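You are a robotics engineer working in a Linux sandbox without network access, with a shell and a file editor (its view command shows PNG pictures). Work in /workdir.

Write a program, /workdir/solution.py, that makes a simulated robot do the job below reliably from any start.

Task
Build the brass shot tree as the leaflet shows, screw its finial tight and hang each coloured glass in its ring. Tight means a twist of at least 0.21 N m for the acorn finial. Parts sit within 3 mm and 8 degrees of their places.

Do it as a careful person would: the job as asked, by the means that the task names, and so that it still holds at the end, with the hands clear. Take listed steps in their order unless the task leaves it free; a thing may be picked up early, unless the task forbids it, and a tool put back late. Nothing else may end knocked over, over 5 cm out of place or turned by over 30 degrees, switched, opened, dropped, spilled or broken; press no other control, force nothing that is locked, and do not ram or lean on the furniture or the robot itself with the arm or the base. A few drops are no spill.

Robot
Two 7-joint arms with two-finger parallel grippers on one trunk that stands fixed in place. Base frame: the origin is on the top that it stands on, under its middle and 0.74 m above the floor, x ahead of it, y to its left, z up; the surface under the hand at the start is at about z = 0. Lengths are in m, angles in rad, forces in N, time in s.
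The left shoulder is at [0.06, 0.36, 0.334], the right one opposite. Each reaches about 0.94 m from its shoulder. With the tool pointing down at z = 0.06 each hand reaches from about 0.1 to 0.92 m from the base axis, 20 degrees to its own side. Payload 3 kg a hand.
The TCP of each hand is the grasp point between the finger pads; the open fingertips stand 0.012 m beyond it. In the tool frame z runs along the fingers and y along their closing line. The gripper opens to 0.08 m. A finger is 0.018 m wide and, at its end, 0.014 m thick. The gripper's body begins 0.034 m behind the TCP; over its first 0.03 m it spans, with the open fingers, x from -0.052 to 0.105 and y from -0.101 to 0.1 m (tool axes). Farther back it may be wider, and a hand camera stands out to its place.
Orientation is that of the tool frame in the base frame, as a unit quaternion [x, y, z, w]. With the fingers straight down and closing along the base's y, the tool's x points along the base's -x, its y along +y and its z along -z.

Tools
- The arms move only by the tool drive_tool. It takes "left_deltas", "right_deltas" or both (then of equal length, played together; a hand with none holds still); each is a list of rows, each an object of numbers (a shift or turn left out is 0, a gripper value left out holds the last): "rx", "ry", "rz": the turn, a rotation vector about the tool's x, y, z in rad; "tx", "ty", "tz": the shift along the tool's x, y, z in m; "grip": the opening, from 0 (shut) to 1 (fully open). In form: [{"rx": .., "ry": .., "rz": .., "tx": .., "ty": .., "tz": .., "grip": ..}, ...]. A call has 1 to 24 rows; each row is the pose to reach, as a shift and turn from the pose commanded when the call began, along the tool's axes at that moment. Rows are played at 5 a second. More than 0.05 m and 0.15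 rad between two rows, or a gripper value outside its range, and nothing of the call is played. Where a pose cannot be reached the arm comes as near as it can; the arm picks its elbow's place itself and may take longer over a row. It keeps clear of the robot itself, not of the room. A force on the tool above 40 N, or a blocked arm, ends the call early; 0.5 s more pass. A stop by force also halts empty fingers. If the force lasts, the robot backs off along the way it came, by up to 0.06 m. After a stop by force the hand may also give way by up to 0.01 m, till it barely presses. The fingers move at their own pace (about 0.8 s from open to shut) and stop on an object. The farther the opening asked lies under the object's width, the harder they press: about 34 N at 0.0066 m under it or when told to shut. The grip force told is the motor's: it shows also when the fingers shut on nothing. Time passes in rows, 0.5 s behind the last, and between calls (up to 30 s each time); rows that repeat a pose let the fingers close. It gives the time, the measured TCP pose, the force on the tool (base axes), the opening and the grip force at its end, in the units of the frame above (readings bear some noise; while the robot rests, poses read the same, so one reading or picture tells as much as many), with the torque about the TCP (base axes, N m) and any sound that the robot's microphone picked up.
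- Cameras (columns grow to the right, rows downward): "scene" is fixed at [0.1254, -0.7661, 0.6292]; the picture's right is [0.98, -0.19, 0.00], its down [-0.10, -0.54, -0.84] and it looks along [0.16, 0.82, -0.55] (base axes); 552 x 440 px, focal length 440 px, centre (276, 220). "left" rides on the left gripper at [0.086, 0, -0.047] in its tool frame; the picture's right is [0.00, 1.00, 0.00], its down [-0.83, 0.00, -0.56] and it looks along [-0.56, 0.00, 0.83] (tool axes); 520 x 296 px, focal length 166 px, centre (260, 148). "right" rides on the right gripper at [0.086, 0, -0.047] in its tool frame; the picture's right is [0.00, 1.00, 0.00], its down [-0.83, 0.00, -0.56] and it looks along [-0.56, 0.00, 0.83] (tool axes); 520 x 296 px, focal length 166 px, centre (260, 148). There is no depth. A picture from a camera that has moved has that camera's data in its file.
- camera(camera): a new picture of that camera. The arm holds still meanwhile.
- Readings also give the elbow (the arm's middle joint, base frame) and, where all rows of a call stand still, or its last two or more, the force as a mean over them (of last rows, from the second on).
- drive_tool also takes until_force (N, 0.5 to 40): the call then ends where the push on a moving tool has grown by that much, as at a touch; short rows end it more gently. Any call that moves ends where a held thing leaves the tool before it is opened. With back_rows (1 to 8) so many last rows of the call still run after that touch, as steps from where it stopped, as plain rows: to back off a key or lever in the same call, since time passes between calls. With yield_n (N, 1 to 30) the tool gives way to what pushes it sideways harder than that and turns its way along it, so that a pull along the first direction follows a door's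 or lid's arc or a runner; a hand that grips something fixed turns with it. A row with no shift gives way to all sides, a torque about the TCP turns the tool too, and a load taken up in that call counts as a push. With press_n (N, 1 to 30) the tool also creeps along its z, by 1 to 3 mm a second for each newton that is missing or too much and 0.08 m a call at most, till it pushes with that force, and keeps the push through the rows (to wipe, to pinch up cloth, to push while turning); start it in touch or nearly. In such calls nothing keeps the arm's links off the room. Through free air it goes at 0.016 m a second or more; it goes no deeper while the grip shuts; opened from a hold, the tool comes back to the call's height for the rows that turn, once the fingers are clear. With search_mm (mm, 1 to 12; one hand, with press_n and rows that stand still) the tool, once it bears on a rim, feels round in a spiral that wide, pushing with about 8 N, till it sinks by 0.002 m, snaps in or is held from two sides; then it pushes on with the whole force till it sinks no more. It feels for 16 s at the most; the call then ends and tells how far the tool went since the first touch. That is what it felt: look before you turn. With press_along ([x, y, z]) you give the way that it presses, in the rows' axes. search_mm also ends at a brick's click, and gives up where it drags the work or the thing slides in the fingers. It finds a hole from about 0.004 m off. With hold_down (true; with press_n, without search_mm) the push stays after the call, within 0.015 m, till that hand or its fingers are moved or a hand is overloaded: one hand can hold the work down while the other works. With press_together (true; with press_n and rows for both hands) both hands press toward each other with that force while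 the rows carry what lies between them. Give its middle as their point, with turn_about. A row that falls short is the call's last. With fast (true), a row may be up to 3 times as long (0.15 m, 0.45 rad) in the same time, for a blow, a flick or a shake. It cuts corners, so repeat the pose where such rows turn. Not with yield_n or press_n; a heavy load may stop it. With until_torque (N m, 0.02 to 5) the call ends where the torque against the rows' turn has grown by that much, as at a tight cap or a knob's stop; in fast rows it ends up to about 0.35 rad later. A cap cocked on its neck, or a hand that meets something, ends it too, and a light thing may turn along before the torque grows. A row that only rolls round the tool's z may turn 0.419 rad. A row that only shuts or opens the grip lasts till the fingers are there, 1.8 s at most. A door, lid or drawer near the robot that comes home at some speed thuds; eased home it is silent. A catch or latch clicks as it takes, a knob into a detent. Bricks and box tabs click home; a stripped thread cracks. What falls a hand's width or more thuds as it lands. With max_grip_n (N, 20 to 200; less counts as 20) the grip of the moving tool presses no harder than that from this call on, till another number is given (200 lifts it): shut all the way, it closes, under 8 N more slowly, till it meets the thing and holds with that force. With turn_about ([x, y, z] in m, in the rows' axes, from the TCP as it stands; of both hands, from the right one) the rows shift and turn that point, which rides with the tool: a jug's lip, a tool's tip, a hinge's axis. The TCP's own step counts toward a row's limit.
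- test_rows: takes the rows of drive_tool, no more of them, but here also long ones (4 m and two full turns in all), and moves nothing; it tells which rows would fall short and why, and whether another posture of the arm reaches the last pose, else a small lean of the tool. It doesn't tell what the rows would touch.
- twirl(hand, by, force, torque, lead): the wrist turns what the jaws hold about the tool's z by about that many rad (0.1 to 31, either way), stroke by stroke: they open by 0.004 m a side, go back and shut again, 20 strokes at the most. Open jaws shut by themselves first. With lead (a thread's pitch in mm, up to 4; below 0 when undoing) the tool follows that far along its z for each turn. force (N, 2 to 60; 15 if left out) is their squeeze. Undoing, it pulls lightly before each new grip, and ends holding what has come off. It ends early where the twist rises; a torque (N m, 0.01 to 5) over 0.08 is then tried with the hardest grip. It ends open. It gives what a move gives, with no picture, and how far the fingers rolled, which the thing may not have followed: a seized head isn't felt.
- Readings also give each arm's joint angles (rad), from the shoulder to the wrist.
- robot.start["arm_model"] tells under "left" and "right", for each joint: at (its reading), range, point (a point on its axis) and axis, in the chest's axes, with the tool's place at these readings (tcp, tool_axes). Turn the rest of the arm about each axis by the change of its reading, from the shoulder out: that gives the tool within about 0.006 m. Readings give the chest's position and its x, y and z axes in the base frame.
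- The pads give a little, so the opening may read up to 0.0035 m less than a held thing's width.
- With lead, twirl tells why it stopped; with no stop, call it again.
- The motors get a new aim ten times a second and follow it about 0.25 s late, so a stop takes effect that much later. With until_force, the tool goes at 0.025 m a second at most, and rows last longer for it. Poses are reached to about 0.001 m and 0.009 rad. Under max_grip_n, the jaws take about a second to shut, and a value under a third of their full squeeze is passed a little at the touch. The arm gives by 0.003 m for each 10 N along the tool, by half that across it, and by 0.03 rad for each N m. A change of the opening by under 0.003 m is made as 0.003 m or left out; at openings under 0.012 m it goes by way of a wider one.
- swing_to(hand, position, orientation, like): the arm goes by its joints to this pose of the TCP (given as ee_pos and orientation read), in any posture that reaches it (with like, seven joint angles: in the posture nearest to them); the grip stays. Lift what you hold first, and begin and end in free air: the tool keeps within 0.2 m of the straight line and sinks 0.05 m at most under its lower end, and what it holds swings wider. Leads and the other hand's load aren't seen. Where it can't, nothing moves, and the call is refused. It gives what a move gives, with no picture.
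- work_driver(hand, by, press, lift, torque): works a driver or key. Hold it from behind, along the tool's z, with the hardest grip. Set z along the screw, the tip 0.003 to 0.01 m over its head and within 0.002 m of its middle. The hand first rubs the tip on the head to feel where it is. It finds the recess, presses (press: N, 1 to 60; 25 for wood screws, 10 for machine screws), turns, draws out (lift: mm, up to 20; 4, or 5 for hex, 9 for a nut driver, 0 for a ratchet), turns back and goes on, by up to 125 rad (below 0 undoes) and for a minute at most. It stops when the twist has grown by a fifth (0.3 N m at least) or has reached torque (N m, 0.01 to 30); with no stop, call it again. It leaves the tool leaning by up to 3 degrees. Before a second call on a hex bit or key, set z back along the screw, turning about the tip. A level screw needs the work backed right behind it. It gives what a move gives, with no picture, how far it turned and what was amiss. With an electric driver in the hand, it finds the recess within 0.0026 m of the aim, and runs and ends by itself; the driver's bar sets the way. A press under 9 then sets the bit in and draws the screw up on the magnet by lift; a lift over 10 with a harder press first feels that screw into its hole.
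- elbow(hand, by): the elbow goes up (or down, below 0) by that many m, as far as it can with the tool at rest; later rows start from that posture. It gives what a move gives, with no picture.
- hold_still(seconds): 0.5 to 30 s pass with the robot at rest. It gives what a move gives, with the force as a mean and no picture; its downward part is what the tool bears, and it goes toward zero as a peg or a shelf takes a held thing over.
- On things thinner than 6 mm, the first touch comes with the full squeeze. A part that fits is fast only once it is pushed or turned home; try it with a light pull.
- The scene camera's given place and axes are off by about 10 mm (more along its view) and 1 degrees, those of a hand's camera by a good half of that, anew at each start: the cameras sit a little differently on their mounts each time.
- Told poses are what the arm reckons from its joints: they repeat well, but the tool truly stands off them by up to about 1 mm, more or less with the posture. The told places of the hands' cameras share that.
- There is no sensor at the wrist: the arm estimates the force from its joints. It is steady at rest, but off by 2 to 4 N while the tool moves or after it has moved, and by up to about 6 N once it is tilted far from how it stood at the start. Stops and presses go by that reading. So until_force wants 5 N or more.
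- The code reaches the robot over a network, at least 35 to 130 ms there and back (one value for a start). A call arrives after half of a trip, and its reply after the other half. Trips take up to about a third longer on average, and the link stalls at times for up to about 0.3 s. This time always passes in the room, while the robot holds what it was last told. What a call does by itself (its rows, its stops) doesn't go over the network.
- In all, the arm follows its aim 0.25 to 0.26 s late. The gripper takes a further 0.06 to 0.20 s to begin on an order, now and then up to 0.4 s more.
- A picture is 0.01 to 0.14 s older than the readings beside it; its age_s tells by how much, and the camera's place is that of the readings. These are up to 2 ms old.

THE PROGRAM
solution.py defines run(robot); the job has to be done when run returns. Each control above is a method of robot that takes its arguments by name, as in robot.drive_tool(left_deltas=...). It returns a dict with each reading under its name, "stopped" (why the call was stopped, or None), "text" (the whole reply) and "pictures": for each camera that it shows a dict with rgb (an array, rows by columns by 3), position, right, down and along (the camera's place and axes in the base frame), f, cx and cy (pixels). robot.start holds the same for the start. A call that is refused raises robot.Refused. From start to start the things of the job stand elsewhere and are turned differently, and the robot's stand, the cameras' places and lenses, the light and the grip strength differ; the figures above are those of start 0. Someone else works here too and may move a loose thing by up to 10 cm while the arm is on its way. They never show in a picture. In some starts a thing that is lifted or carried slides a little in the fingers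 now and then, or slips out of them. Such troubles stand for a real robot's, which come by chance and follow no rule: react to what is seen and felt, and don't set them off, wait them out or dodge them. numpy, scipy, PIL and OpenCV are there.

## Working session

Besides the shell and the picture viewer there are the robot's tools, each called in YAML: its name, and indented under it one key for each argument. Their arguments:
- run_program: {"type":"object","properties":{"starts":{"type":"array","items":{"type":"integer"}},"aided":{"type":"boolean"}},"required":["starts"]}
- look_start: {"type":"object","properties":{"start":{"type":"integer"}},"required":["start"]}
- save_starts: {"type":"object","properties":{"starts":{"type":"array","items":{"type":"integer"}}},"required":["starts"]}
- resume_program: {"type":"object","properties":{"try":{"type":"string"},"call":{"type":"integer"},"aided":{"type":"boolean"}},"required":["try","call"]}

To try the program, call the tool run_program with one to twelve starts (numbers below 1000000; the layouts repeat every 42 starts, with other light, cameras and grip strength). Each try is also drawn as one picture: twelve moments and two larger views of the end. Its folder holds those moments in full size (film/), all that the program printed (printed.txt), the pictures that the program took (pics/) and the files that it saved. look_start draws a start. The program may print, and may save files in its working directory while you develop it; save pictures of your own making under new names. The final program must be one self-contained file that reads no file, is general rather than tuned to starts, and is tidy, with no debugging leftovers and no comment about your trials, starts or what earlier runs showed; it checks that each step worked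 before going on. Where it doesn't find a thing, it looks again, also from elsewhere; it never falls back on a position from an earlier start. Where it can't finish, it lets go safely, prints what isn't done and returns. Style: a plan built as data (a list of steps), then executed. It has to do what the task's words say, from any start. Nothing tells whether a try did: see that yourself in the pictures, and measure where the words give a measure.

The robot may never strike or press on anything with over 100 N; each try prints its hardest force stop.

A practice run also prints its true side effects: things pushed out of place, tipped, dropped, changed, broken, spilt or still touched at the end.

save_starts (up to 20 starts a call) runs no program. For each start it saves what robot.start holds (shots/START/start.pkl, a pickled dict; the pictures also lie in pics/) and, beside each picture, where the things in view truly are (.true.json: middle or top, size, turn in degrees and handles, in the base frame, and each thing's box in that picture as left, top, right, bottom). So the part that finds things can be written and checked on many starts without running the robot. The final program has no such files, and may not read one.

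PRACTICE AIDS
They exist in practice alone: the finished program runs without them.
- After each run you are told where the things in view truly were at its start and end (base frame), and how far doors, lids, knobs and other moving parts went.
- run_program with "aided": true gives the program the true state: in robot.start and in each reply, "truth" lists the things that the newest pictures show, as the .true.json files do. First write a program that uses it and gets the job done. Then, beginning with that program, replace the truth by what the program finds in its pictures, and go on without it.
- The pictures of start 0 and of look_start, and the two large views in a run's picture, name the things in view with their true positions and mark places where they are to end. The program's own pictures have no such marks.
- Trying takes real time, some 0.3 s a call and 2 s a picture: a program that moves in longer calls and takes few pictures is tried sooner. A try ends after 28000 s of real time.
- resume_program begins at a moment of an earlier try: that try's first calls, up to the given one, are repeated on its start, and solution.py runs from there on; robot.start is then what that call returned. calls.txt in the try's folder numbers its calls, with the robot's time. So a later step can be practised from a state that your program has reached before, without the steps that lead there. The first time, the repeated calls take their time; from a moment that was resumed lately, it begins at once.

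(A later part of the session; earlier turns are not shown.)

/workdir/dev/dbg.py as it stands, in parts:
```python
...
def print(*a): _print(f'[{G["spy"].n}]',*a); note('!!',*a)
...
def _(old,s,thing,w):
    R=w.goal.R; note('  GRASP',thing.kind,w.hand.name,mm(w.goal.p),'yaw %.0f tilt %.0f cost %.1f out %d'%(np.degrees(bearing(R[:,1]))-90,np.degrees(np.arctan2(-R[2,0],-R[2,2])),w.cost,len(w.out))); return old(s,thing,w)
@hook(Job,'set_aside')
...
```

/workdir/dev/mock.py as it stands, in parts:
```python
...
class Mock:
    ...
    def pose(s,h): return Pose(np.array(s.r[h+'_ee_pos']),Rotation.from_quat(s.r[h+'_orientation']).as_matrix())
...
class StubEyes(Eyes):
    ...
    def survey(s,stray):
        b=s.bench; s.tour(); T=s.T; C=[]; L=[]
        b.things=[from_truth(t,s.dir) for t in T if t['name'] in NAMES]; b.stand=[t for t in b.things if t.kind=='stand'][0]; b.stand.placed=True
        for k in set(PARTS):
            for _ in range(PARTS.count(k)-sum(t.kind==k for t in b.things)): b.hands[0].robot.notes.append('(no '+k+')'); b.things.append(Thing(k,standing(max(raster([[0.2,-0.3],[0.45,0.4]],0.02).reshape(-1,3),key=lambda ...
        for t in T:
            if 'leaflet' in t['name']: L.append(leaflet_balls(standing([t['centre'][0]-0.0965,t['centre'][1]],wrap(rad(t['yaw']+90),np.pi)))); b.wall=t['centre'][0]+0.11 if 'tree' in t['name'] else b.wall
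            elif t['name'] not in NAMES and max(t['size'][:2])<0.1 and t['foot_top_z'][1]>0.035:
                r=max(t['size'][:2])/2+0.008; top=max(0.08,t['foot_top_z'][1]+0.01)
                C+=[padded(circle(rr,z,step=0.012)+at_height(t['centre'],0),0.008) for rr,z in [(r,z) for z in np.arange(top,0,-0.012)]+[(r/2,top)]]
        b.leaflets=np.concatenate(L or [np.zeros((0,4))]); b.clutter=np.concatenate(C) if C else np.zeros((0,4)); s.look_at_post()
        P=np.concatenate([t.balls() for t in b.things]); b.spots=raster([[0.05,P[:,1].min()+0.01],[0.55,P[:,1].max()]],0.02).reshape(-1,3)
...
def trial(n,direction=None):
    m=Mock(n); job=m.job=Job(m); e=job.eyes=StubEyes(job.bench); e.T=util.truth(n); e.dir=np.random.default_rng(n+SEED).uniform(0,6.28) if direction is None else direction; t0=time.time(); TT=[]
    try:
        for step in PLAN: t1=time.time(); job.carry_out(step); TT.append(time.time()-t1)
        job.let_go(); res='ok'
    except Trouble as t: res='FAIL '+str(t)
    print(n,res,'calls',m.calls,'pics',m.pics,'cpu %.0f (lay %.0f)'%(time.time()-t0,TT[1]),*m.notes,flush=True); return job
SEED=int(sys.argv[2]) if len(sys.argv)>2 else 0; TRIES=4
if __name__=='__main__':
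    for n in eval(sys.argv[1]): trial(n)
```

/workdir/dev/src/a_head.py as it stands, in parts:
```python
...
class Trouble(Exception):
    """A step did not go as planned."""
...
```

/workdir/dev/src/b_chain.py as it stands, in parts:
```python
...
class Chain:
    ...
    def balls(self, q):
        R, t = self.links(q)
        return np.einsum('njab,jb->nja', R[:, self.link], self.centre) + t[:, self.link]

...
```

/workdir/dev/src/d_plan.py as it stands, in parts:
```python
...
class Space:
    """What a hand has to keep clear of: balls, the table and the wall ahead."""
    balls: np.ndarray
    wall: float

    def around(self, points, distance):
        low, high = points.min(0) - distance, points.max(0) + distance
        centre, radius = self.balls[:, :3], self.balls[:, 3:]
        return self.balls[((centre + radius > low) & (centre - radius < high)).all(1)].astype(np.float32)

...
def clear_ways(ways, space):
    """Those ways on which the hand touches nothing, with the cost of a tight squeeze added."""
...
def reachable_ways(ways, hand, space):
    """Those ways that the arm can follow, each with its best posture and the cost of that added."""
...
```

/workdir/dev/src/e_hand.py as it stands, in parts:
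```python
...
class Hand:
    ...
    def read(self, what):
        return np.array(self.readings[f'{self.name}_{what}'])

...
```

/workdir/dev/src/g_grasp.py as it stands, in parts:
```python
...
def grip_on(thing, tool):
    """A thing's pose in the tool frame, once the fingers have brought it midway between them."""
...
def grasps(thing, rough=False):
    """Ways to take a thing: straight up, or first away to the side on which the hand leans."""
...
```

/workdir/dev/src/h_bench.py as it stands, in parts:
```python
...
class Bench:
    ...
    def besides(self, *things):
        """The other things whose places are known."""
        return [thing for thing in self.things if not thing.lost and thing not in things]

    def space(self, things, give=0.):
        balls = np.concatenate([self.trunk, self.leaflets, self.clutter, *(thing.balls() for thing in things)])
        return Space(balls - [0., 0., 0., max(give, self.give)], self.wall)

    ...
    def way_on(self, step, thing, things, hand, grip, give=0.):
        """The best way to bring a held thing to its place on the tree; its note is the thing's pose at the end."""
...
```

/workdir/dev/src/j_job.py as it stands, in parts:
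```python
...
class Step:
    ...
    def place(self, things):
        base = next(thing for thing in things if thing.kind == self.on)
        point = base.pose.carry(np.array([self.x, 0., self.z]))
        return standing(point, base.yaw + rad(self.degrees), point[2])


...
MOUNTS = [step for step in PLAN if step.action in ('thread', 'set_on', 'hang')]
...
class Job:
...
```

```bash
cd /workdir/dev; cat > /tmp/m2.py <<'E'
import sys; n=int(sys.argv[1]); sys.argv=['x','[]','5']
src=open('/workdir/dev/mock.py').read().replace("if __name__=='__main__':","if 0:"); exec(src)
TRIES=1
def mm(v): return '('+' '.join('%.0f'%(x*1e3) for x in v)+')'
cnt=[0]; _sa=Job.set_aside
def sa(s,thing,depth=0):
    cnt[0]+=1
    if cnt[0]>4: raise Trouble('enough')
    p=thing.middle; print('aside',thing.kind,mm(p),'depth',depth); _sa(s,thing,depth); print('  ->',mm(thing.middle))
Job.set_aside=sa
job=trial(n); b=job.bench
print('stand',mm(b.stand.pose.p),np.degrees(b.stand.yaw),'wall',b.wall,'leaflet x',b.leaflets[:,0].min())
for t in b.things: print(' ',t.kind,mm(t.middle),t.placed)
step=next(s for s in MOUNTS if s not in job.parts or not job.parts[s].placed); t=job.parts[step]
print(step,mm(step.place(b.things).p),mm(t.middle))
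sp=b.space(b.besides(t)); W=grasps(t,True); C=clear_ways(W,sp); print('ways',len(W),'clear',len(C),[len(reachable_ways(C,h,sp)) for h in b.hands])
for nm,B in (('trunk',b.trunk),('clutter',b.clutter),('leaflets',b.leaflets),('things',np.concatenate([o.balls() for o in b.besides(t)]))): print('  clear of',nm,len(clear_ways(W,Space(B,b.wall))))
for w in {w.note:w for w in W if not w.out}.values(): print('tilt %.0f'%np.degrees(w.note),[(lambda x:x and round(x.cost,1))(b.way_on(step,t,b.besides(t),h,grip_on(t,w.goal),g)) for g in (0,.003) for h in b.hands])
E
export OMP_NUM_THREADS=1; (python /tmp/m2.py 16 > /tmp/m1.txt 2>&1 &); timeout 500 python /tmp/m2.py 20 2>&1 | cut -c1-250; cut -c1-250 /tmp/m1.txt
```

```text
aside green glass (430 206 29) depth 0
  -> (450 -35 29)
aside green glass (318 -81 29) depth 0
  -> (390 -35 29)
aside green glass (390 -35 29) depth 0
  -> (390 5 29)
aside green glass (390 5 29) depth 0
  -> (390 -35 29)
hang the green glass: enough
20 FAIL could not hang the green glass calls 225 pics 68 cpu 137 (lay 20) (no short arm) L:gre-12 L:lon-11 R:sle L:med-12 R:sle-11 R:sho R:fin+18 R:gre L:gre L:gre L:gre
stand (293 263 0) 0.0 wall 0.784 leaflet x 0.5945
  stand (293 263 108) True
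  long arm (293 263 67) True
  sleeve (293 263 99) True
  green glass (420 263 56) True
  green glass (390 -35 29) False
  medium arm (293 263 131) True
  sleeve (293 263 163) True
  orange glass (463 94 29) False
  orange glass (275 118 29) False
  blue glass (280 38 29) False
  blue glass (115 211 29) False
  finial (293 263 224) True
  short arm (293 263 195) True
hang the green glass (166 263 27) (390 -35 29)
ways 504 clear 209 [184, 178]
  clear of trunk 504
  clear of clutter 317
  clear of leaflets 499
  clear of things 380
tilt 0 [None, None, None, None]
tilt -12 [None, None, None, None]
tilt 12 [None, None, None, None]
tilt -24 [None, None, None, None]
tilt 24 [None, None, None, None]
tilt -36 [None, None, None, None]
tilt 36 [None, None, None, None]
tilt -48 [None, None, None, None]
tilt -62 [None, None, None, None]
aside orange glass (508 81 29) depth 0
  -> (490 507 29)
aside blue glass (440 -300 29) depth 0
hang the blue glass: there is no way to take the blue glass
16 FAIL could not hang the blue glass calls 260 pics 78 cpu 64 (lay 18) (no blue glass) L:ora-12 L:lon R:sle R:med L:sle+35 L:sho-12 R:fin+18 R:gre L:gre L:ora L:ora L:blu-12
stand (373 65 0) -150.00000000000003 wall 0.769 leaflet x 0.5795
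  stand (373 65 108) True
  long arm (373 65 67) True
  sleeve (373 65 163) True
  green glass (263 2 56) True
  green glass (483 128 56) True
  medium arm (373 65 131) True
  sleeve (373 65 99) True
  orange glass (373 162 120) True
  orange glass (373 -32 120) True
  short arm (373 65 195) True
  blue glass (432 31 184) True
  finial (373 65 224) True
  blue glass (440 -300 29) False
hang the blue glass (314 99 155) (440 -300 29)
ways 504 clear 0 [0, 0]
  clear of trunk 504
  clear of clutter 0
  clear of leaflets 462
  clear of things 502
tilt 0 [np.float64(6.2), np.float64(6.1), np.float64(4.4), np.float64(4.3)]
tilt -12 [np.float64(6.9), np.float64(6.8), np.float64(4.9), np.float64(4.9)]
tilt 12 [np.float64(7.1), np.float64(6.9), np.float64(5.2), np.float64(5.0)]
tilt -24 [np.float64(8.3), np.float64(7.8), np.float64(6.2), np.float64(5.8)]
tilt 24 [np.float64(8.2), np.float64(8.1), np.float64(6.1), np.float64(6.1)]
tilt -36 [np.float64(8.6), np.float64(8.3), np.float64(6.4), np.float64(6.2)]
tilt 36 [np.float64(10.7), np.float64(9.3), np.float64(8.1), np.float64(7.1)]
tilt -48 [np.float64(8.3), np.float64(8.4), np.float64(6.2), np.float64(6.3)]
tilt -62 [np.float64(7.7), np.float64(7.8), np.float64(5.8), np.float64(5.9)]
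```

```bash
cd /workdir/dev; wc -l src/*; cat src/j_job.py
```

```text
  101 src/a_head.py
   87 src/b_chain.py
  129 src/c_things.py
  192 src/d_plan.py
  164 src/e_hand.py
  106 src/f1_edges.py
  105 src/f2_view.py
   84 src/f3_fit.py
  190 src/f4_find.py
   87 src/g_grasp.py
  134 src/h_bench.py
  219 src/i_eyes.py
  398 src/j_job.py
 1996 total


# -------------------------------------------------------------------- the job

@dataclass(frozen=True)
class Step:
    action: str                    # the method of Job that does it
    kind: str = ''                 # the part
    on: str = 'stand'              # what carries it, and the part's place in the frame of that
    x: float = 0.
    z: float = 0.
    degrees: float = 0.

    def __str__(self):
        return f'{self.action} the {self.kind or "parts"}'

    def place(self, things):
        base = next(thing for thing in things if thing.kind == self.on)
        point = base.pose.carry(np.array([self.x, 0., self.z]))
        return standing(point, base.yaw + rad(self.degrees), point[2])


PLAN = [
    Step('find'),
    Step('lay_out'),
    Step('thread', 'long arm', z=0.058),
    Step('true_up', 'long arm'),
    Step('thread', 'sleeve', z=0.076),
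    Step('thread', 'medium arm', z=0.122, degrees=60),
    Step('true_up', 'medium arm'),
    Step('thread', 'sleeve', z=0.140),
    Step('thread', 'short arm', z=0.186, degrees=120),
    Step('true_up', 'short arm'),
    Step('set_on', 'finial', on='short arm', z=0.0255),
    Step('tighten', 'finial', z=0.204),
    *(Step('hang', colour, on=arm, x=side * REACH[arm], z=PLATE - GLASS_STEP)
      for colour, arm in zip(COLOURS, REACH) for side in (1, -1)),
    Step('inspect'),
]
MOUNTS = [step for step in PLAN if step.action in ('thread', 'set_on', 'hang')]
TRIES = 8
TWISTS = rad([0, 4, -4, 8, -8, 13, -13])        # tried in turn where a hub doesn't take the hexagon
PROBES = np.array([(0, 0), (1, 0), (-1, 0), (0, 1), (0, -1), (1.7, 0), (-1.7, 0)])    # where a part misses its mouth
SLACK = {'hub': 0.0015, 'sleeve': 0.002, 'finial': 0.0015, 'glass': 0.003}            # the unit of these
TORQUES = (0.3, 0.3, 0.3, 0.28, 0.26, 0.25)     # N m for the finial, call by call: the fingers may slip at the first
PROOF, PITCH = 0.24, 1.25                       # N m that it has to bear at the end; mm a turn


class Job:
    def __init__(self, robot):
        self.bench = Bench(robot)
        self.eyes = Eyes(self.bench)
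        self.parts = {}            # the thing that each step has used
        self.attempt = 0

    def carry_out(self, step):
        for self.attempt in range(TRIES):
            self.bench.give = GIVE * (self.attempt > 1)
            try:
                self.recover()
                return getattr(self, step.action)(step)
            except Trouble as trouble:
                print(f'{step}: {trouble}')
        raise Trouble(f'could not {step}')

    def recover(self):
        for hand in self.bench.hands:
            hand.rise()
        for hand in self.bench.hands:
            if hand.thing and hand.caught:
                self.put_aside(hand)
        for thing in self.bench.things:
            if thing.lost:
                self.eyes.search(thing)

    def let_go(self):
        """Puts down what is held and takes the hands clear."""
        for hand in self.bench.hands:
            for move in [self.put_aside] * 2 + [self.bench.park] * 2:
                try:
                    if hand.thing or move == self.bench.park:
                        move(hand)
                except Trouble as trouble:
                    print(f'letting go: {trouble}')

    # making room

    def find(self, step):
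        self.eyes.survey(stray=float(self.attempt > 0))

    def stages(self, stand):
        """Yields each step still to be done, with the tree as it will then be."""
        tree = [stand] + [thing for thing in self.bench.besides(self.bench.stand) if thing.placed]
        for step in MOUNTS:
            if step not in self.parts or not self.parts[step].placed:
                yield step, tree
                tree = tree + [Thing(step.kind, step.place(tree))]

    def spares(self):
        """The loose things, in the order in which they are used: the nearest to the post first."""
        loose = [thing for thing in self.bench.things if thing.loose and all(hand.thing is not thing for hand in self.bench.hands)]
        return sorted(loose, key=lambda thing: apart(thing.middle, self.bench.stand.pose.p))

    def in_the_way(self, stand):
        """The loose things that the growing tree would touch or shut in."""
        spares, found = self.spares(), []
        for count, (step, tree) in enumerate(self.stages(stand)):
            thing = next(thing for thing in spares if thing.kind == step.kind)
            spares.remove(thing)
            coming = [part for part in tree if not part.placed]
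            if count and coming and apart(thing.middle, stand.pose.p) < 0.25 + REACH.get(thing.kind, 0.15 * thing.lying):
                distance = cKDTree(np.concatenate([part.balls() for part in coming])[:, :3]).query(thing.balls()[:, :3])[0]
                way = self.bench.best(grasps(thing, rough=True), tree)
                if distance.min() < 0.016 or not way or way.cost > 22:
                    found.append(thing)
        return found

    def lay_out(self, step):
        """Chooses along which corners of the post's hexagon the long arm is to lie."""
        bench = self.bench

        def effort(stand):
            total = 30 * len(self.in_the_way(stand))
            for mount, tree in self.stages(stand):
                thing = Thing(mount.kind, mount.place(tree))
                if bench.space([]).load_room(thing.pose.p[None], thing.pose.R[None], thing.skin)[0] < 0.008:
                    total += 1000
                if thing.shape in ('hub', 'glass'):
                    usual = sorted({way.note: way for way in grasps(thing) if not way.out}.values(), key=lambda way: way.cost)
                    ways = ((grasp, bench.way_on(mount, thing, tree, hand, grip_on(thing, grasp.goal)))
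                            for grasp in usual[:12] for hand in bench.hands)
                    total += min((grasp.cost + way.cost for grasp, way in islice((pair for pair in ways if pair[1]), 2)), default=500)
            return total

        bench.stand.pose = min((replace(bench.stand, pose=pose) for pose in spun(bench.stand.pose, rad([0, 60, 120]))), key=effort).pose

    def set_aside(self, thing, depth=0):
        rest = replace(thing)
        self.put_aside(self.take(thing, lambda hand, grip: self.bench.way_aside(thing, rest, hand, grip), depth + 1))

    def put_aside(self, hand):
        thing = hand.thing
        way = self.bench.enter(lambda: self.bench.way_aside(thing, hand.rest, hand, hand.grip))
        if not way:
            raise Trouble(f'there is no room to put the {thing.kind} down')
        view = self.eyes.look(hand)
        if not hand.caught:
            self.eyes.check_grip(view)
        self.eyes.check_neighbours(view, way.note.p)
        goal = way.note @ hand.grip.inverse()
        hand.move(goal.shifted(0.025 * UP))
        hand.feel(goal, step=0.002)
        hand.release()
        thing.pose, thing.lost = way.note, True
        hand.move(goal.shifted(0.07 * UP), step=0.025)
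        if not (hand.caught or hand.rest.upside_down):
            self.eyes.confirm(thing, [self.eyes.look(hand)])
        self.recover()

    # taking a part

    def take(self, thing, put, depth=0):
        """Picks a thing up so that put() has a way on; first moves it or its neighbours if need be."""
        bench = self.bench
        for _ in range(4):
            way = bench.enter(lambda: bench.choose(thing, put, rough=depth > 0))
            if way:
                self.grasp(thing, way)
                return way.hand
            blockers = bench.blockers(thing, put, rough=depth > 0)
            if depth == 0 and not 0 < len(blockers) < 3:
                blockers = [thing]
            if depth > 2 or not blockers:
                break
            for other in blockers:
                self.set_aside(other, depth)
        raise Trouble(f'there is no way to take the {thing.kind}')

    def grasp(self, thing, way):
        hand, eyes = way.hand, self.eyes
        hold = thing.pose.inverse() @ way.goal

        def aim(view):
            if not eyes.confirm(thing, [view]):
                thing.lost = True
                raise Trouble(f'the {thing.kind} is not where it was')
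            return thing.pose @ hold

        *corners, over, entry = way.corners()
        hand.jaws(way.gap)
        hand.trail = [entry]
        hand.move(over)
        view = eyes.look(hand)
        goal = aim(view)
        eyes.check_neighbours(view, thing.middle)
        if any(other.lost for other in self.bench.things):
            raise Trouble('a neighbour has been moved')
        for corner in corners[::-1]:
            hand.trail.append(hand.pose)
            if hand.feel(goal.shifted(corner.p - way.goal.p), step=0.005) > 0.004:
                hand.snags.append(hand.pose)
                thing.lost = True
                raise Trouble(f'the hand met something on its way to the {thing.kind}')
        hand.settle(aim(eyes.look(hand)))
        grip = grip_on(thing, hand.pose)
        hand.jaws(0.)
        width = np.ptp(span(thing, grip))
        if not (width - 0.006 if thing.upright else 0.016) < hand.gap < width + 0.003:
            hand.jaws(way.gap)
            thing.lost = True
            raise Trouble(f'the fingers did not close on the {thing.kind}')
        hand.rest = replace(thing)
        hand.hold(thing, grip)
        if not way.out:
            hand.move(hand.pose.shifted(0.02 * UP), step=0.011)
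        hand.rise()

    # putting it on the tree

    def fetch(self, step):
        """A hand with a step's part in it."""
        bench = self.bench
        for hand in bench.hands:
            if hand.thing is self.parts.get(step, hand):
                return hand
            if hand.thing:
                self.put_aside(hand)
        for thing in self.in_the_way(bench.stand):
            self.set_aside(thing)
        thing = self.parts[step] = next(thing for thing in self.spares() if thing.kind == step.kind)
        return self.take(thing, lambda hand, grip: bench.way_on(step, thing, bench.besides(thing), hand, grip))

    def bring(self, step, hand):
        """Swings a held part over its place; plans again where it has slid in the fingers."""
        bench, thing = self.bench, hand.thing
        for _ in range(3):
            planned = hand.grip
            plan = partial(bench.way_on, step, thing, bench.besides(thing), hand, planned)
            way = bench.enter(lambda: plan() or plan(GIVE))
            if not way:
                break
            view = self.eyes.look(hand)
            self.eyes.sight(step, view)
            if not self.eyes.check_grip(view):
                break
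            slide = planned.inverse() @ hand.grip
            if np.linalg.norm(slide.p) < 0.004 and np.linalg.norm(rotvec(slide.R)) < rad(5):
                return way
        self.put_aside(hand)
        raise Trouble(f'the {thing.kind} sat badly in the fingers')

    def line_up(self, step, hand, pose, twist, probe):
        """Brings a held part in line with its place as that is seen, a little above its mouth."""
        offset = hand.pose.R[:, 1] * probe[1] + np.cross(hand.pose.R[:, 1], UP) * probe[0]
        for _ in range(4):
            hand.move(pose @ hand.grip.inverse())
            view = self.eyes.look(hand)
            place = self.eyes.sight(step, view)
            self.eyes.check_grip(view)
            yaw = bearing(pose.R[:, 0])
            if step.kind in REACH:
                yaw += wrap(bearing(place.R[:, 0]) + twist - yaw, np.pi)
            pose = standing(place.p + offset, yaw, pose.p[2])
            error = pose.inverse() @ hand.thing.pose
            if apart(error.p, UP) < 0.003 and np.linalg.norm(rotvec(error.R)) < rad(4):
                break
        hand.settle(pose @ hand.grip.inverse())
        return pose

    def insert(self, step, hand, end, mouth, enough):
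        """Lowers a held part toward a pose till it is deep enough; where it catches, it tries a little off."""
        thing, pose, twists, probes = hand.thing, end.at_height(mouth + 0.012), list(TWISTS), list(PROBES)
        shallow, highest = thing.kind == 'finial', 0.
        if shallow:                # it sinks so little that a touch well off the middle has to tell the stud's height
            probes.insert(0, np.array([0, 4]))
        while twists and probes:
            pose = self.line_up(step, hand, pose, twists[0], probes[0] * SLACK[thing.shape])
            hand.feel(pose.at_height(mouth + 0.003) @ hand.grip.inverse())
            hand.feel(pose.at_height(end.p[2]) @ hand.grip.inverse(), step=0.0025)
            if thing.pose.p[2] < max(enough, end.p[2] + 0.0015) and (not shallow or hand.pose.p[2] < highest - 0.003):
                return
            highest = max(highest, hand.pose.p[2])
            (twists if step.kind in REACH and thing.pose.p[2] < HEX_TOP + 0.002 else probes).pop(0)
            hand.move(hand.pose.shifted((pose.p[2] - thing.pose.p[2]) * UP), step=0.01)
        raise Trouble(f'the {thing.kind} does not go on')

    def mount(self, step, mouth, enough, push=0.):
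        """Puts a step's part in its place, unless it is there."""
        if step in self.parts and self.parts[step].placed:
            return
        hand = self.fetch(step)
        thing, way = hand.thing, self.bring(step, hand)
        try:
            self.insert(step, hand, way.note.shifted(-push * UP), mouth, enough)
            hand.release()
        finally:
            if not hand.thing:
                place = step.place(self.bench.things)
                thing.pose = place if step.kind in REACH else Pose(place.p)
                thing.placed = thing.lost = True
        hand.move(hand.pose.shifted(0.045 * UP), step=0.015)
        if not self.eyes.confirm(thing, [self.eyes.look(hand)], ON_TREE):
            raise Trouble(f'the {thing.kind} is not seen in its place')

    def thread(self, step):
        self.mount(step, STUD_TOP, HEX_TOP - 0.006)

    def true_up(self, step):
        """Turns an arm that sits askew on the hexagon into line, by one of its rings."""
        bench, mount = self.bench, next(mount for mount in MOUNTS if mount.kind == step.kind)
        self.thread(mount)
        arm, nominal = self.parts[mount], bearing(mount.place(bench.things).R[:, 0])
        if abs(wrap(nominal - arm.yaw, np.pi)) < rad(4 + self.attempt / 2):
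            return
        ways = [Way(arm.pose @ Pose(np.array([side * REACH[arm.kind], 0., 0.006]), tool_axes(yaw, tilt)), 8 * tilt ** 2)
                for side, yaw, tilt in product((1, -1), (0., np.pi), TILTS)]
        way = bench.enter(lambda: bench.best(ways, bench.besides()))
        if not way:
            raise Trouble(f'no hand reaches a ring of the {arm.kind}')
        hand, hold = way.hand, arm.pose.inverse() @ way.goal
        hand.jaws(way.gap)
        hand.move(way.goal.shifted(0.06 * UP))
        arm.lost = not self.eyes.confirm(arm, [self.eyes.look(hand)])
        if arm.lost or hand.feel(arm.pose @ hold) > 0.004:
            raise Trouble(f'the ring of the {arm.kind} is not where it was')
        hand.jaws(2 * RING_OUT + 0.002)
        arm.pose = spun(arm.pose, [wrap(nominal - arm.yaw, np.pi)])[0]
        hand.feel(arm.pose @ hold, step=0.003)
        hand.jaws(0.07)
        hand.move(hand.pose.shifted(0.06 * UP), step=0.02)
        arm.lost = not self.eyes.confirm(arm, [self.eyes.look(hand)])
        if arm.lost or abs(wrap(nominal - arm.yaw, np.pi)) > rad(4):
            raise Trouble(f'the {arm.kind} still sits askew')

    def set_on(self, step):
        self.mount(step, STUD_TOP - 0.002, STUD_TOP - 0.001, push=0.004)

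    def hang(self, step):
        height = step.place(self.bench.things).p[2]
        self.mount(step, height + GLASS_STEP, height + 0.01)

    def tighten(self, step):
        bench = self.bench
        cap = next(mount for mount in MOUNTS if mount.kind == step.kind)
        self.set_on(cap)
        finial = self.parts[cap]
        top = at_height(bench.stand.pose.p, finial.pose.p[2] + 0.015)
        way = bench.enter(lambda: bench.best([Way(Pose(top, tool_axes(yaw)), gap=0.046) for yaw in YAWS], []))
        if not way:
            raise Trouble('no hand reaches the finial')
        hand = way.hand
        hand.jaws(way.gap)
        hand.move(way.goal.shifted(0.03 * UP))
        if not self.eyes.confirm(finial, [self.eyes.look(hand)], ON_TREE):
            finial.lost = True
            raise Trouble('the finial is not on the post')
        goal = Pose(at_height(finial.pose.p, max(top[2], step.z + 0.015)), way.goal.R)
        hand.feel(goal)
        hand.settle(goal)
        try:
            for torque in TORQUES:
                if hand.twirl(31., 15., torque, lead=PITCH):
                    break
                if hand.pose.p[2] < step.z + 0.0135:
                    hand.move(hand.pose.at_height(step.z + 0.016))
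            tight = hand.twirl(3., 30., PROOF)
        finally:
            hand.jaws(way.gap)
        hand.move(hand.pose.shifted(0.025 * UP))
        finial.pose = step.place(bench.things)
        if not self.eyes.confirm(finial, [self.eyes.look(hand)], ON_TREE) or finial.pose.p[2] > step.z + 0.003:
            raise Trouble('the finial is not down')
        if not tight:
            raise Trouble('the finial is not tight')

    def inspect(self, step):
        """Looks the tree over; a glass that isn't in its ring is hung again."""
        for mount in MOUNTS:
            getattr(self, mount.action)(mount)
        views = self.eyes.look_round(self.bench.stand.pose.p, 4)
        for thing in self.parts.values():
            thing.lost = thing.shape == 'glass' and not self.eyes.confirm(thing, views, ON_TREE)
        if any(thing.lost for thing in self.parts.values()):
            raise Trouble('a glass is not seen in its ring')


def run(robot):
    job, steps = Job(robot), list(PLAN)
    try:
        while steps:
            job.carry_out(steps[0])
            steps.pop(0)
    except Trouble as trouble:
        print(f'Stopped: {trouble}. Not done: {", ".join(map(str, steps))}.')
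    finally:
        job.let_go()
    if not steps:
        print('The tree is built, its finial is tight and the six glasses hang in their rings.')
```

```bash
cd /workdir/dev; cat src/h_bench.py; cat /tmp/m2.py
```

```text
# ------------------------------------------------------------------ the bench

class Bench:
    """The hands, what is known of the things about them, and the ways that follow from it."""

    def __init__(self, robot):
        readings = dict(robot.start)
        self.hands = [Hand(robot, name, readings) for name in HANDS]
        self.trunk = trunk_balls([hand.chain.shoulder for hand in self.hands])
        self.things, self.stand = [], None
        self.leaflets, self.clutter, self.wall = np.zeros((0, 4)), np.zeros((0, 4)), 0.8
        self.spots = np.zeros((0, 3))          # open table
        self.give = 0.                         # how much nearer to things than usual the hands may come
        self.berths = {}
        for hand, side in zip(self.hands, (1, -1)):
            pose = Pose(hand.chain.shoulder + [0.2, 0.38 * side, 0.06], tool_axes(side * rad(40)))
            self.berths[hand] = reachable_ways([Way(pose)], hand, Space(self.trunk, self.wall))[0]
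        for hand, berth in self.berths.items():
            self.other(hand).bounds = np.concatenate([self.other(hand).bounds, hand.chain.bulk(berth.posture)])

    def other(self, hand):
        return self.hands[hand is self.hands[0]]

    def besides(self, *things):
        """The other things whose places are known."""
        return [thing for thing in self.things if not thing.lost and thing not in things]

    def space(self, things, give=0.):
        balls = np.concatenate([self.trunk, self.leaflets, self.clutter, *(thing.balls() for thing in things)])
        return Space(balls - [0., 0., 0., max(give, self.give)], self.wall)

    def swing(self, way):
        hand = way.hand
        hand.rise()
        space = self.space(self.besides(hand.thing))
        space.balls = np.concatenate([space.balls, hand.bounds[:1], self.other(hand).balls()])
        hand.travel(way.corners()[-1], way.posture, space)

    def park(self, hand):
        if np.linalg.norm(hand.pose.p - self.berths[hand].corners()[-1].p) > 0.02:
            self.swing(self.berths[hand])

    def enter(self, plan):
        """Brings a hand, with the other one aside, to the entry of the way that plan() gives; tells that way.

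        Where the robot can't follow a way, it plans again."""
        for way in islice(iter(plan, None), 10):
            with suppress(FellShort):
                self.park(self.other(way.hand))
                self.swing(way)
                if way.goal.p[2] < SAFE_Z - 0.02:
                    way.hand.rehearse(way)
                return way
        return None

    def best(self, ways, things, hands=None):
        return next(best_ways(ways, self.hands if hands is None else hands, self.space(things)), None)

    def workable(self, thing, things, put, rough=False):
        """Yields ways to take a thing, among others, for whose grip put() has a way on; with the cost of both."""
        onward = {}
        for way in best_ways(grasps(thing, rough), self.hands, self.space(things)):
            key = (way.hand, way.note)
            if key not in onward:
                onward[key] = put(way.hand, grip_on(thing, way.goal))
            if onward[key]:
                yield way, way.cost + onward[key].cost
            if len(onward) > (8 if any(onward.values()) else 40):
                return

    def choose(self, thing, put, rough):
        best, least = None, np.inf
        for way, cost in self.workable(thing, self.besides(thing), put, rough):
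            if cost < least:
                best, least = way, cost
            if way.cost + 2 > least:
                break
        return best

    def blockers(self, thing, put, rough):
        """The fewest loose things that have to go before a thing can be taken."""
        spaces = {other: Space(other.balls(), np.inf) for other in self.besides(thing) if other.loose}
        ways = islice(self.workable(thing, self.besides(thing, *spaces), put, rough), 60)
        return min(([other for other, space in spaces.items() if not (clear_ways([way], space) and load_fits(way, space))]
                    for way, _ in ways), key=len, default=[])

    def way_on(self, step, thing, things, hand, grip, give=0.):
        """The best way to bring a held thing to its place on the tree; its note is the thing's pose at the end."""
        place, skin, space = step.place(things), thing.skin, self.space(things, give)
        if step.action == 'hang':
            lifts, skin = [0.005], skin[skin[:, 2] > GLASS_STEP]
        else:
            post = next(other for other in things if other.kind == 'stand')
            space.balls = space.balls[apart(space.balls, place.p) > 0.012]
            skin = skin[np.hypot(skin[:, 0], skin[:, 1]) > 0.02]
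            lifts, tool = np.arange(0.001, max(HEX_TOP - 0.008 - place.p[2], 0.0025), 0.001), place @ grip.inverse()
            room = Space(post.balls(), np.inf).hand_room(tool.p + np.outer(lifts, UP), np.tile(tool.R, (len(lifts), 1, 1)), None)
            lifts = lifts[np.minimum.accumulate(room[::-1])[::-1] >= TIGHT][:41:20]
        poses = spun(place, (0., np.pi) if thing.kind in REACH else YAWS)
        ways = [way_down(thing, grip, pose.shifted(lift * UP), 5. * k, skin)
                for (k, lift), pose in product(enumerate(lifts), poses)]
        return next(best_ways(ways, [hand], space), None)

    def way_aside(self, thing, rest, hand, grip):
        """The best way to put a held thing down on open table: upright if it can be, else on its side."""
        others = self.besides(thing)
        space, spots = self.space(others), self.spots
        low = space.balls[space.balls[:, 2] < 0.15]
        room = np.min([cKDTree(low[low[:, 3] == size, :2]).query(spots[:, :2])[0] - size
                       for size in np.unique(low[:, 3])], 0)
        from_post = apart(spots, self.stand.pose.p)
        cost = (200 * (0.1 - room).clip(0) + 300 * (0.25 - from_post).clip(0) + 15 * from_post
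                + 40 * abs(spots[:, 0] - 0.38) + 99 * (apart(spots, rest.middle) < 0.03))
        for other in others:
            if other.lying:
                cost += 200 * (0.14 - apart(spots, other.middle)).clip(0)
        attitudes = []
        if rest.upright or (rest.lying and thing.shape != 'finial' and not askew(grip)):
            attitudes.append((Pose(np.zeros(3)), 0.))
        if rest.lying:
            attitudes.append((Pose(resting(thing, UP, REST_TILTS[thing.shape][1]).p * UP, rest.pose.R), 30.))
        if rest.upside_down:       # tipped so far that it settles on its side
            attitudes += [(resting(thing, UP, rad(105)) @ standing(UP, side - bearing(grip.R[1])), 0.)
                          for side in rad([90, -90])]
        options = [(pose, cost[k] + extra) for k in np.argsort(cost)[:90:3] for attitude, extra in attitudes
                   for pose in spun(attitude.shifted(spots[k] * [1, 1, 0]), YAWS[::2])]
        p, R = np.array([pose.p for pose, _ in options]), np.array([pose.R for pose, _ in options])
        on_table = cKDTree(spots[:, :2]).query((thing.skin @ R.transpose(0, 2, 1) + p[:, None])[..., :2])[0].max(1) < 0.045
        options = [option for option, fits in zip(options, on_table & (space.load_room(p, R, thing.skin) > 0.012)) if fits]
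        ways = [way_down(thing, grip, pose, cost, thing.skin) for pose, cost in options + [(rest.pose, 150.)]]
        ways = [way for way in ways if way.goal.p[2] > tip_depth(np.arccos(way.goal.R[2, 2].clip(-1, 1))) - 0.002]
        return next(best_ways(ways, [hand], space), None)
import sys; n=int(sys.argv[1]); sys.argv=['x','[]','5']
src=open('/workdir/dev/mock.py').read().replace("if __name__=='__main__':","if 0:"); exec(src)
TRIES=1
def mm(v): return '('+' '.join('%.0f'%(x*1e3) for x in v)+')'
cnt=[0]; _sa=Job.set_aside
def sa(s,thing,depth=0):
    cnt[0]+=1
    if cnt[0]>4: raise Trouble('enough')
    p=thing.middle; print('aside',thing.kind,mm(p),'depth',depth); _sa(s,thing,depth); print('  ->',mm(thing.middle))
Job.set_aside=sa
job=trial(n); b=job.bench
print('stand',mm(b.stand.pose.p),np.degrees(b.stand.yaw),'wall',b.wall,'leaflet x',b.leaflets[:,0].min())
for t in b.things: print(' ',t.kind,mm(t.middle),t.placed)
step=next(s for s in MOUNTS if s not in job.parts or not job.parts[s].placed); t=job.parts[step]
print(step,mm(step.place(b.things).p),mm(t.middle))
sp=b.space(b.besides(t)); W=grasps(t,True); C=clear_ways(W,sp); print('ways',len(W),'clear',len(C),[len(reachable_ways(C,h,sp)) for h in b.hands])
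for nm,B in (('trunk',b.trunk),('clutter',b.clutter),('leaflets',b.leaflets),('things',np.concatenate([o.balls() for o in b.besides(t)]))): print('  clear of',nm,len(clear_ways(W,Space(B,b.wall))))
for w in {w.note:w for w in W if not w.out}.values(): print('tilt %.0f'%np.degrees(w.note),[(lambda x:x and round(x.cost,1))(b.way_on(step,t,b.besides(t),h,grip_on(t,w.goal),g)) for g in (0,.003) for h in b.hands])
```

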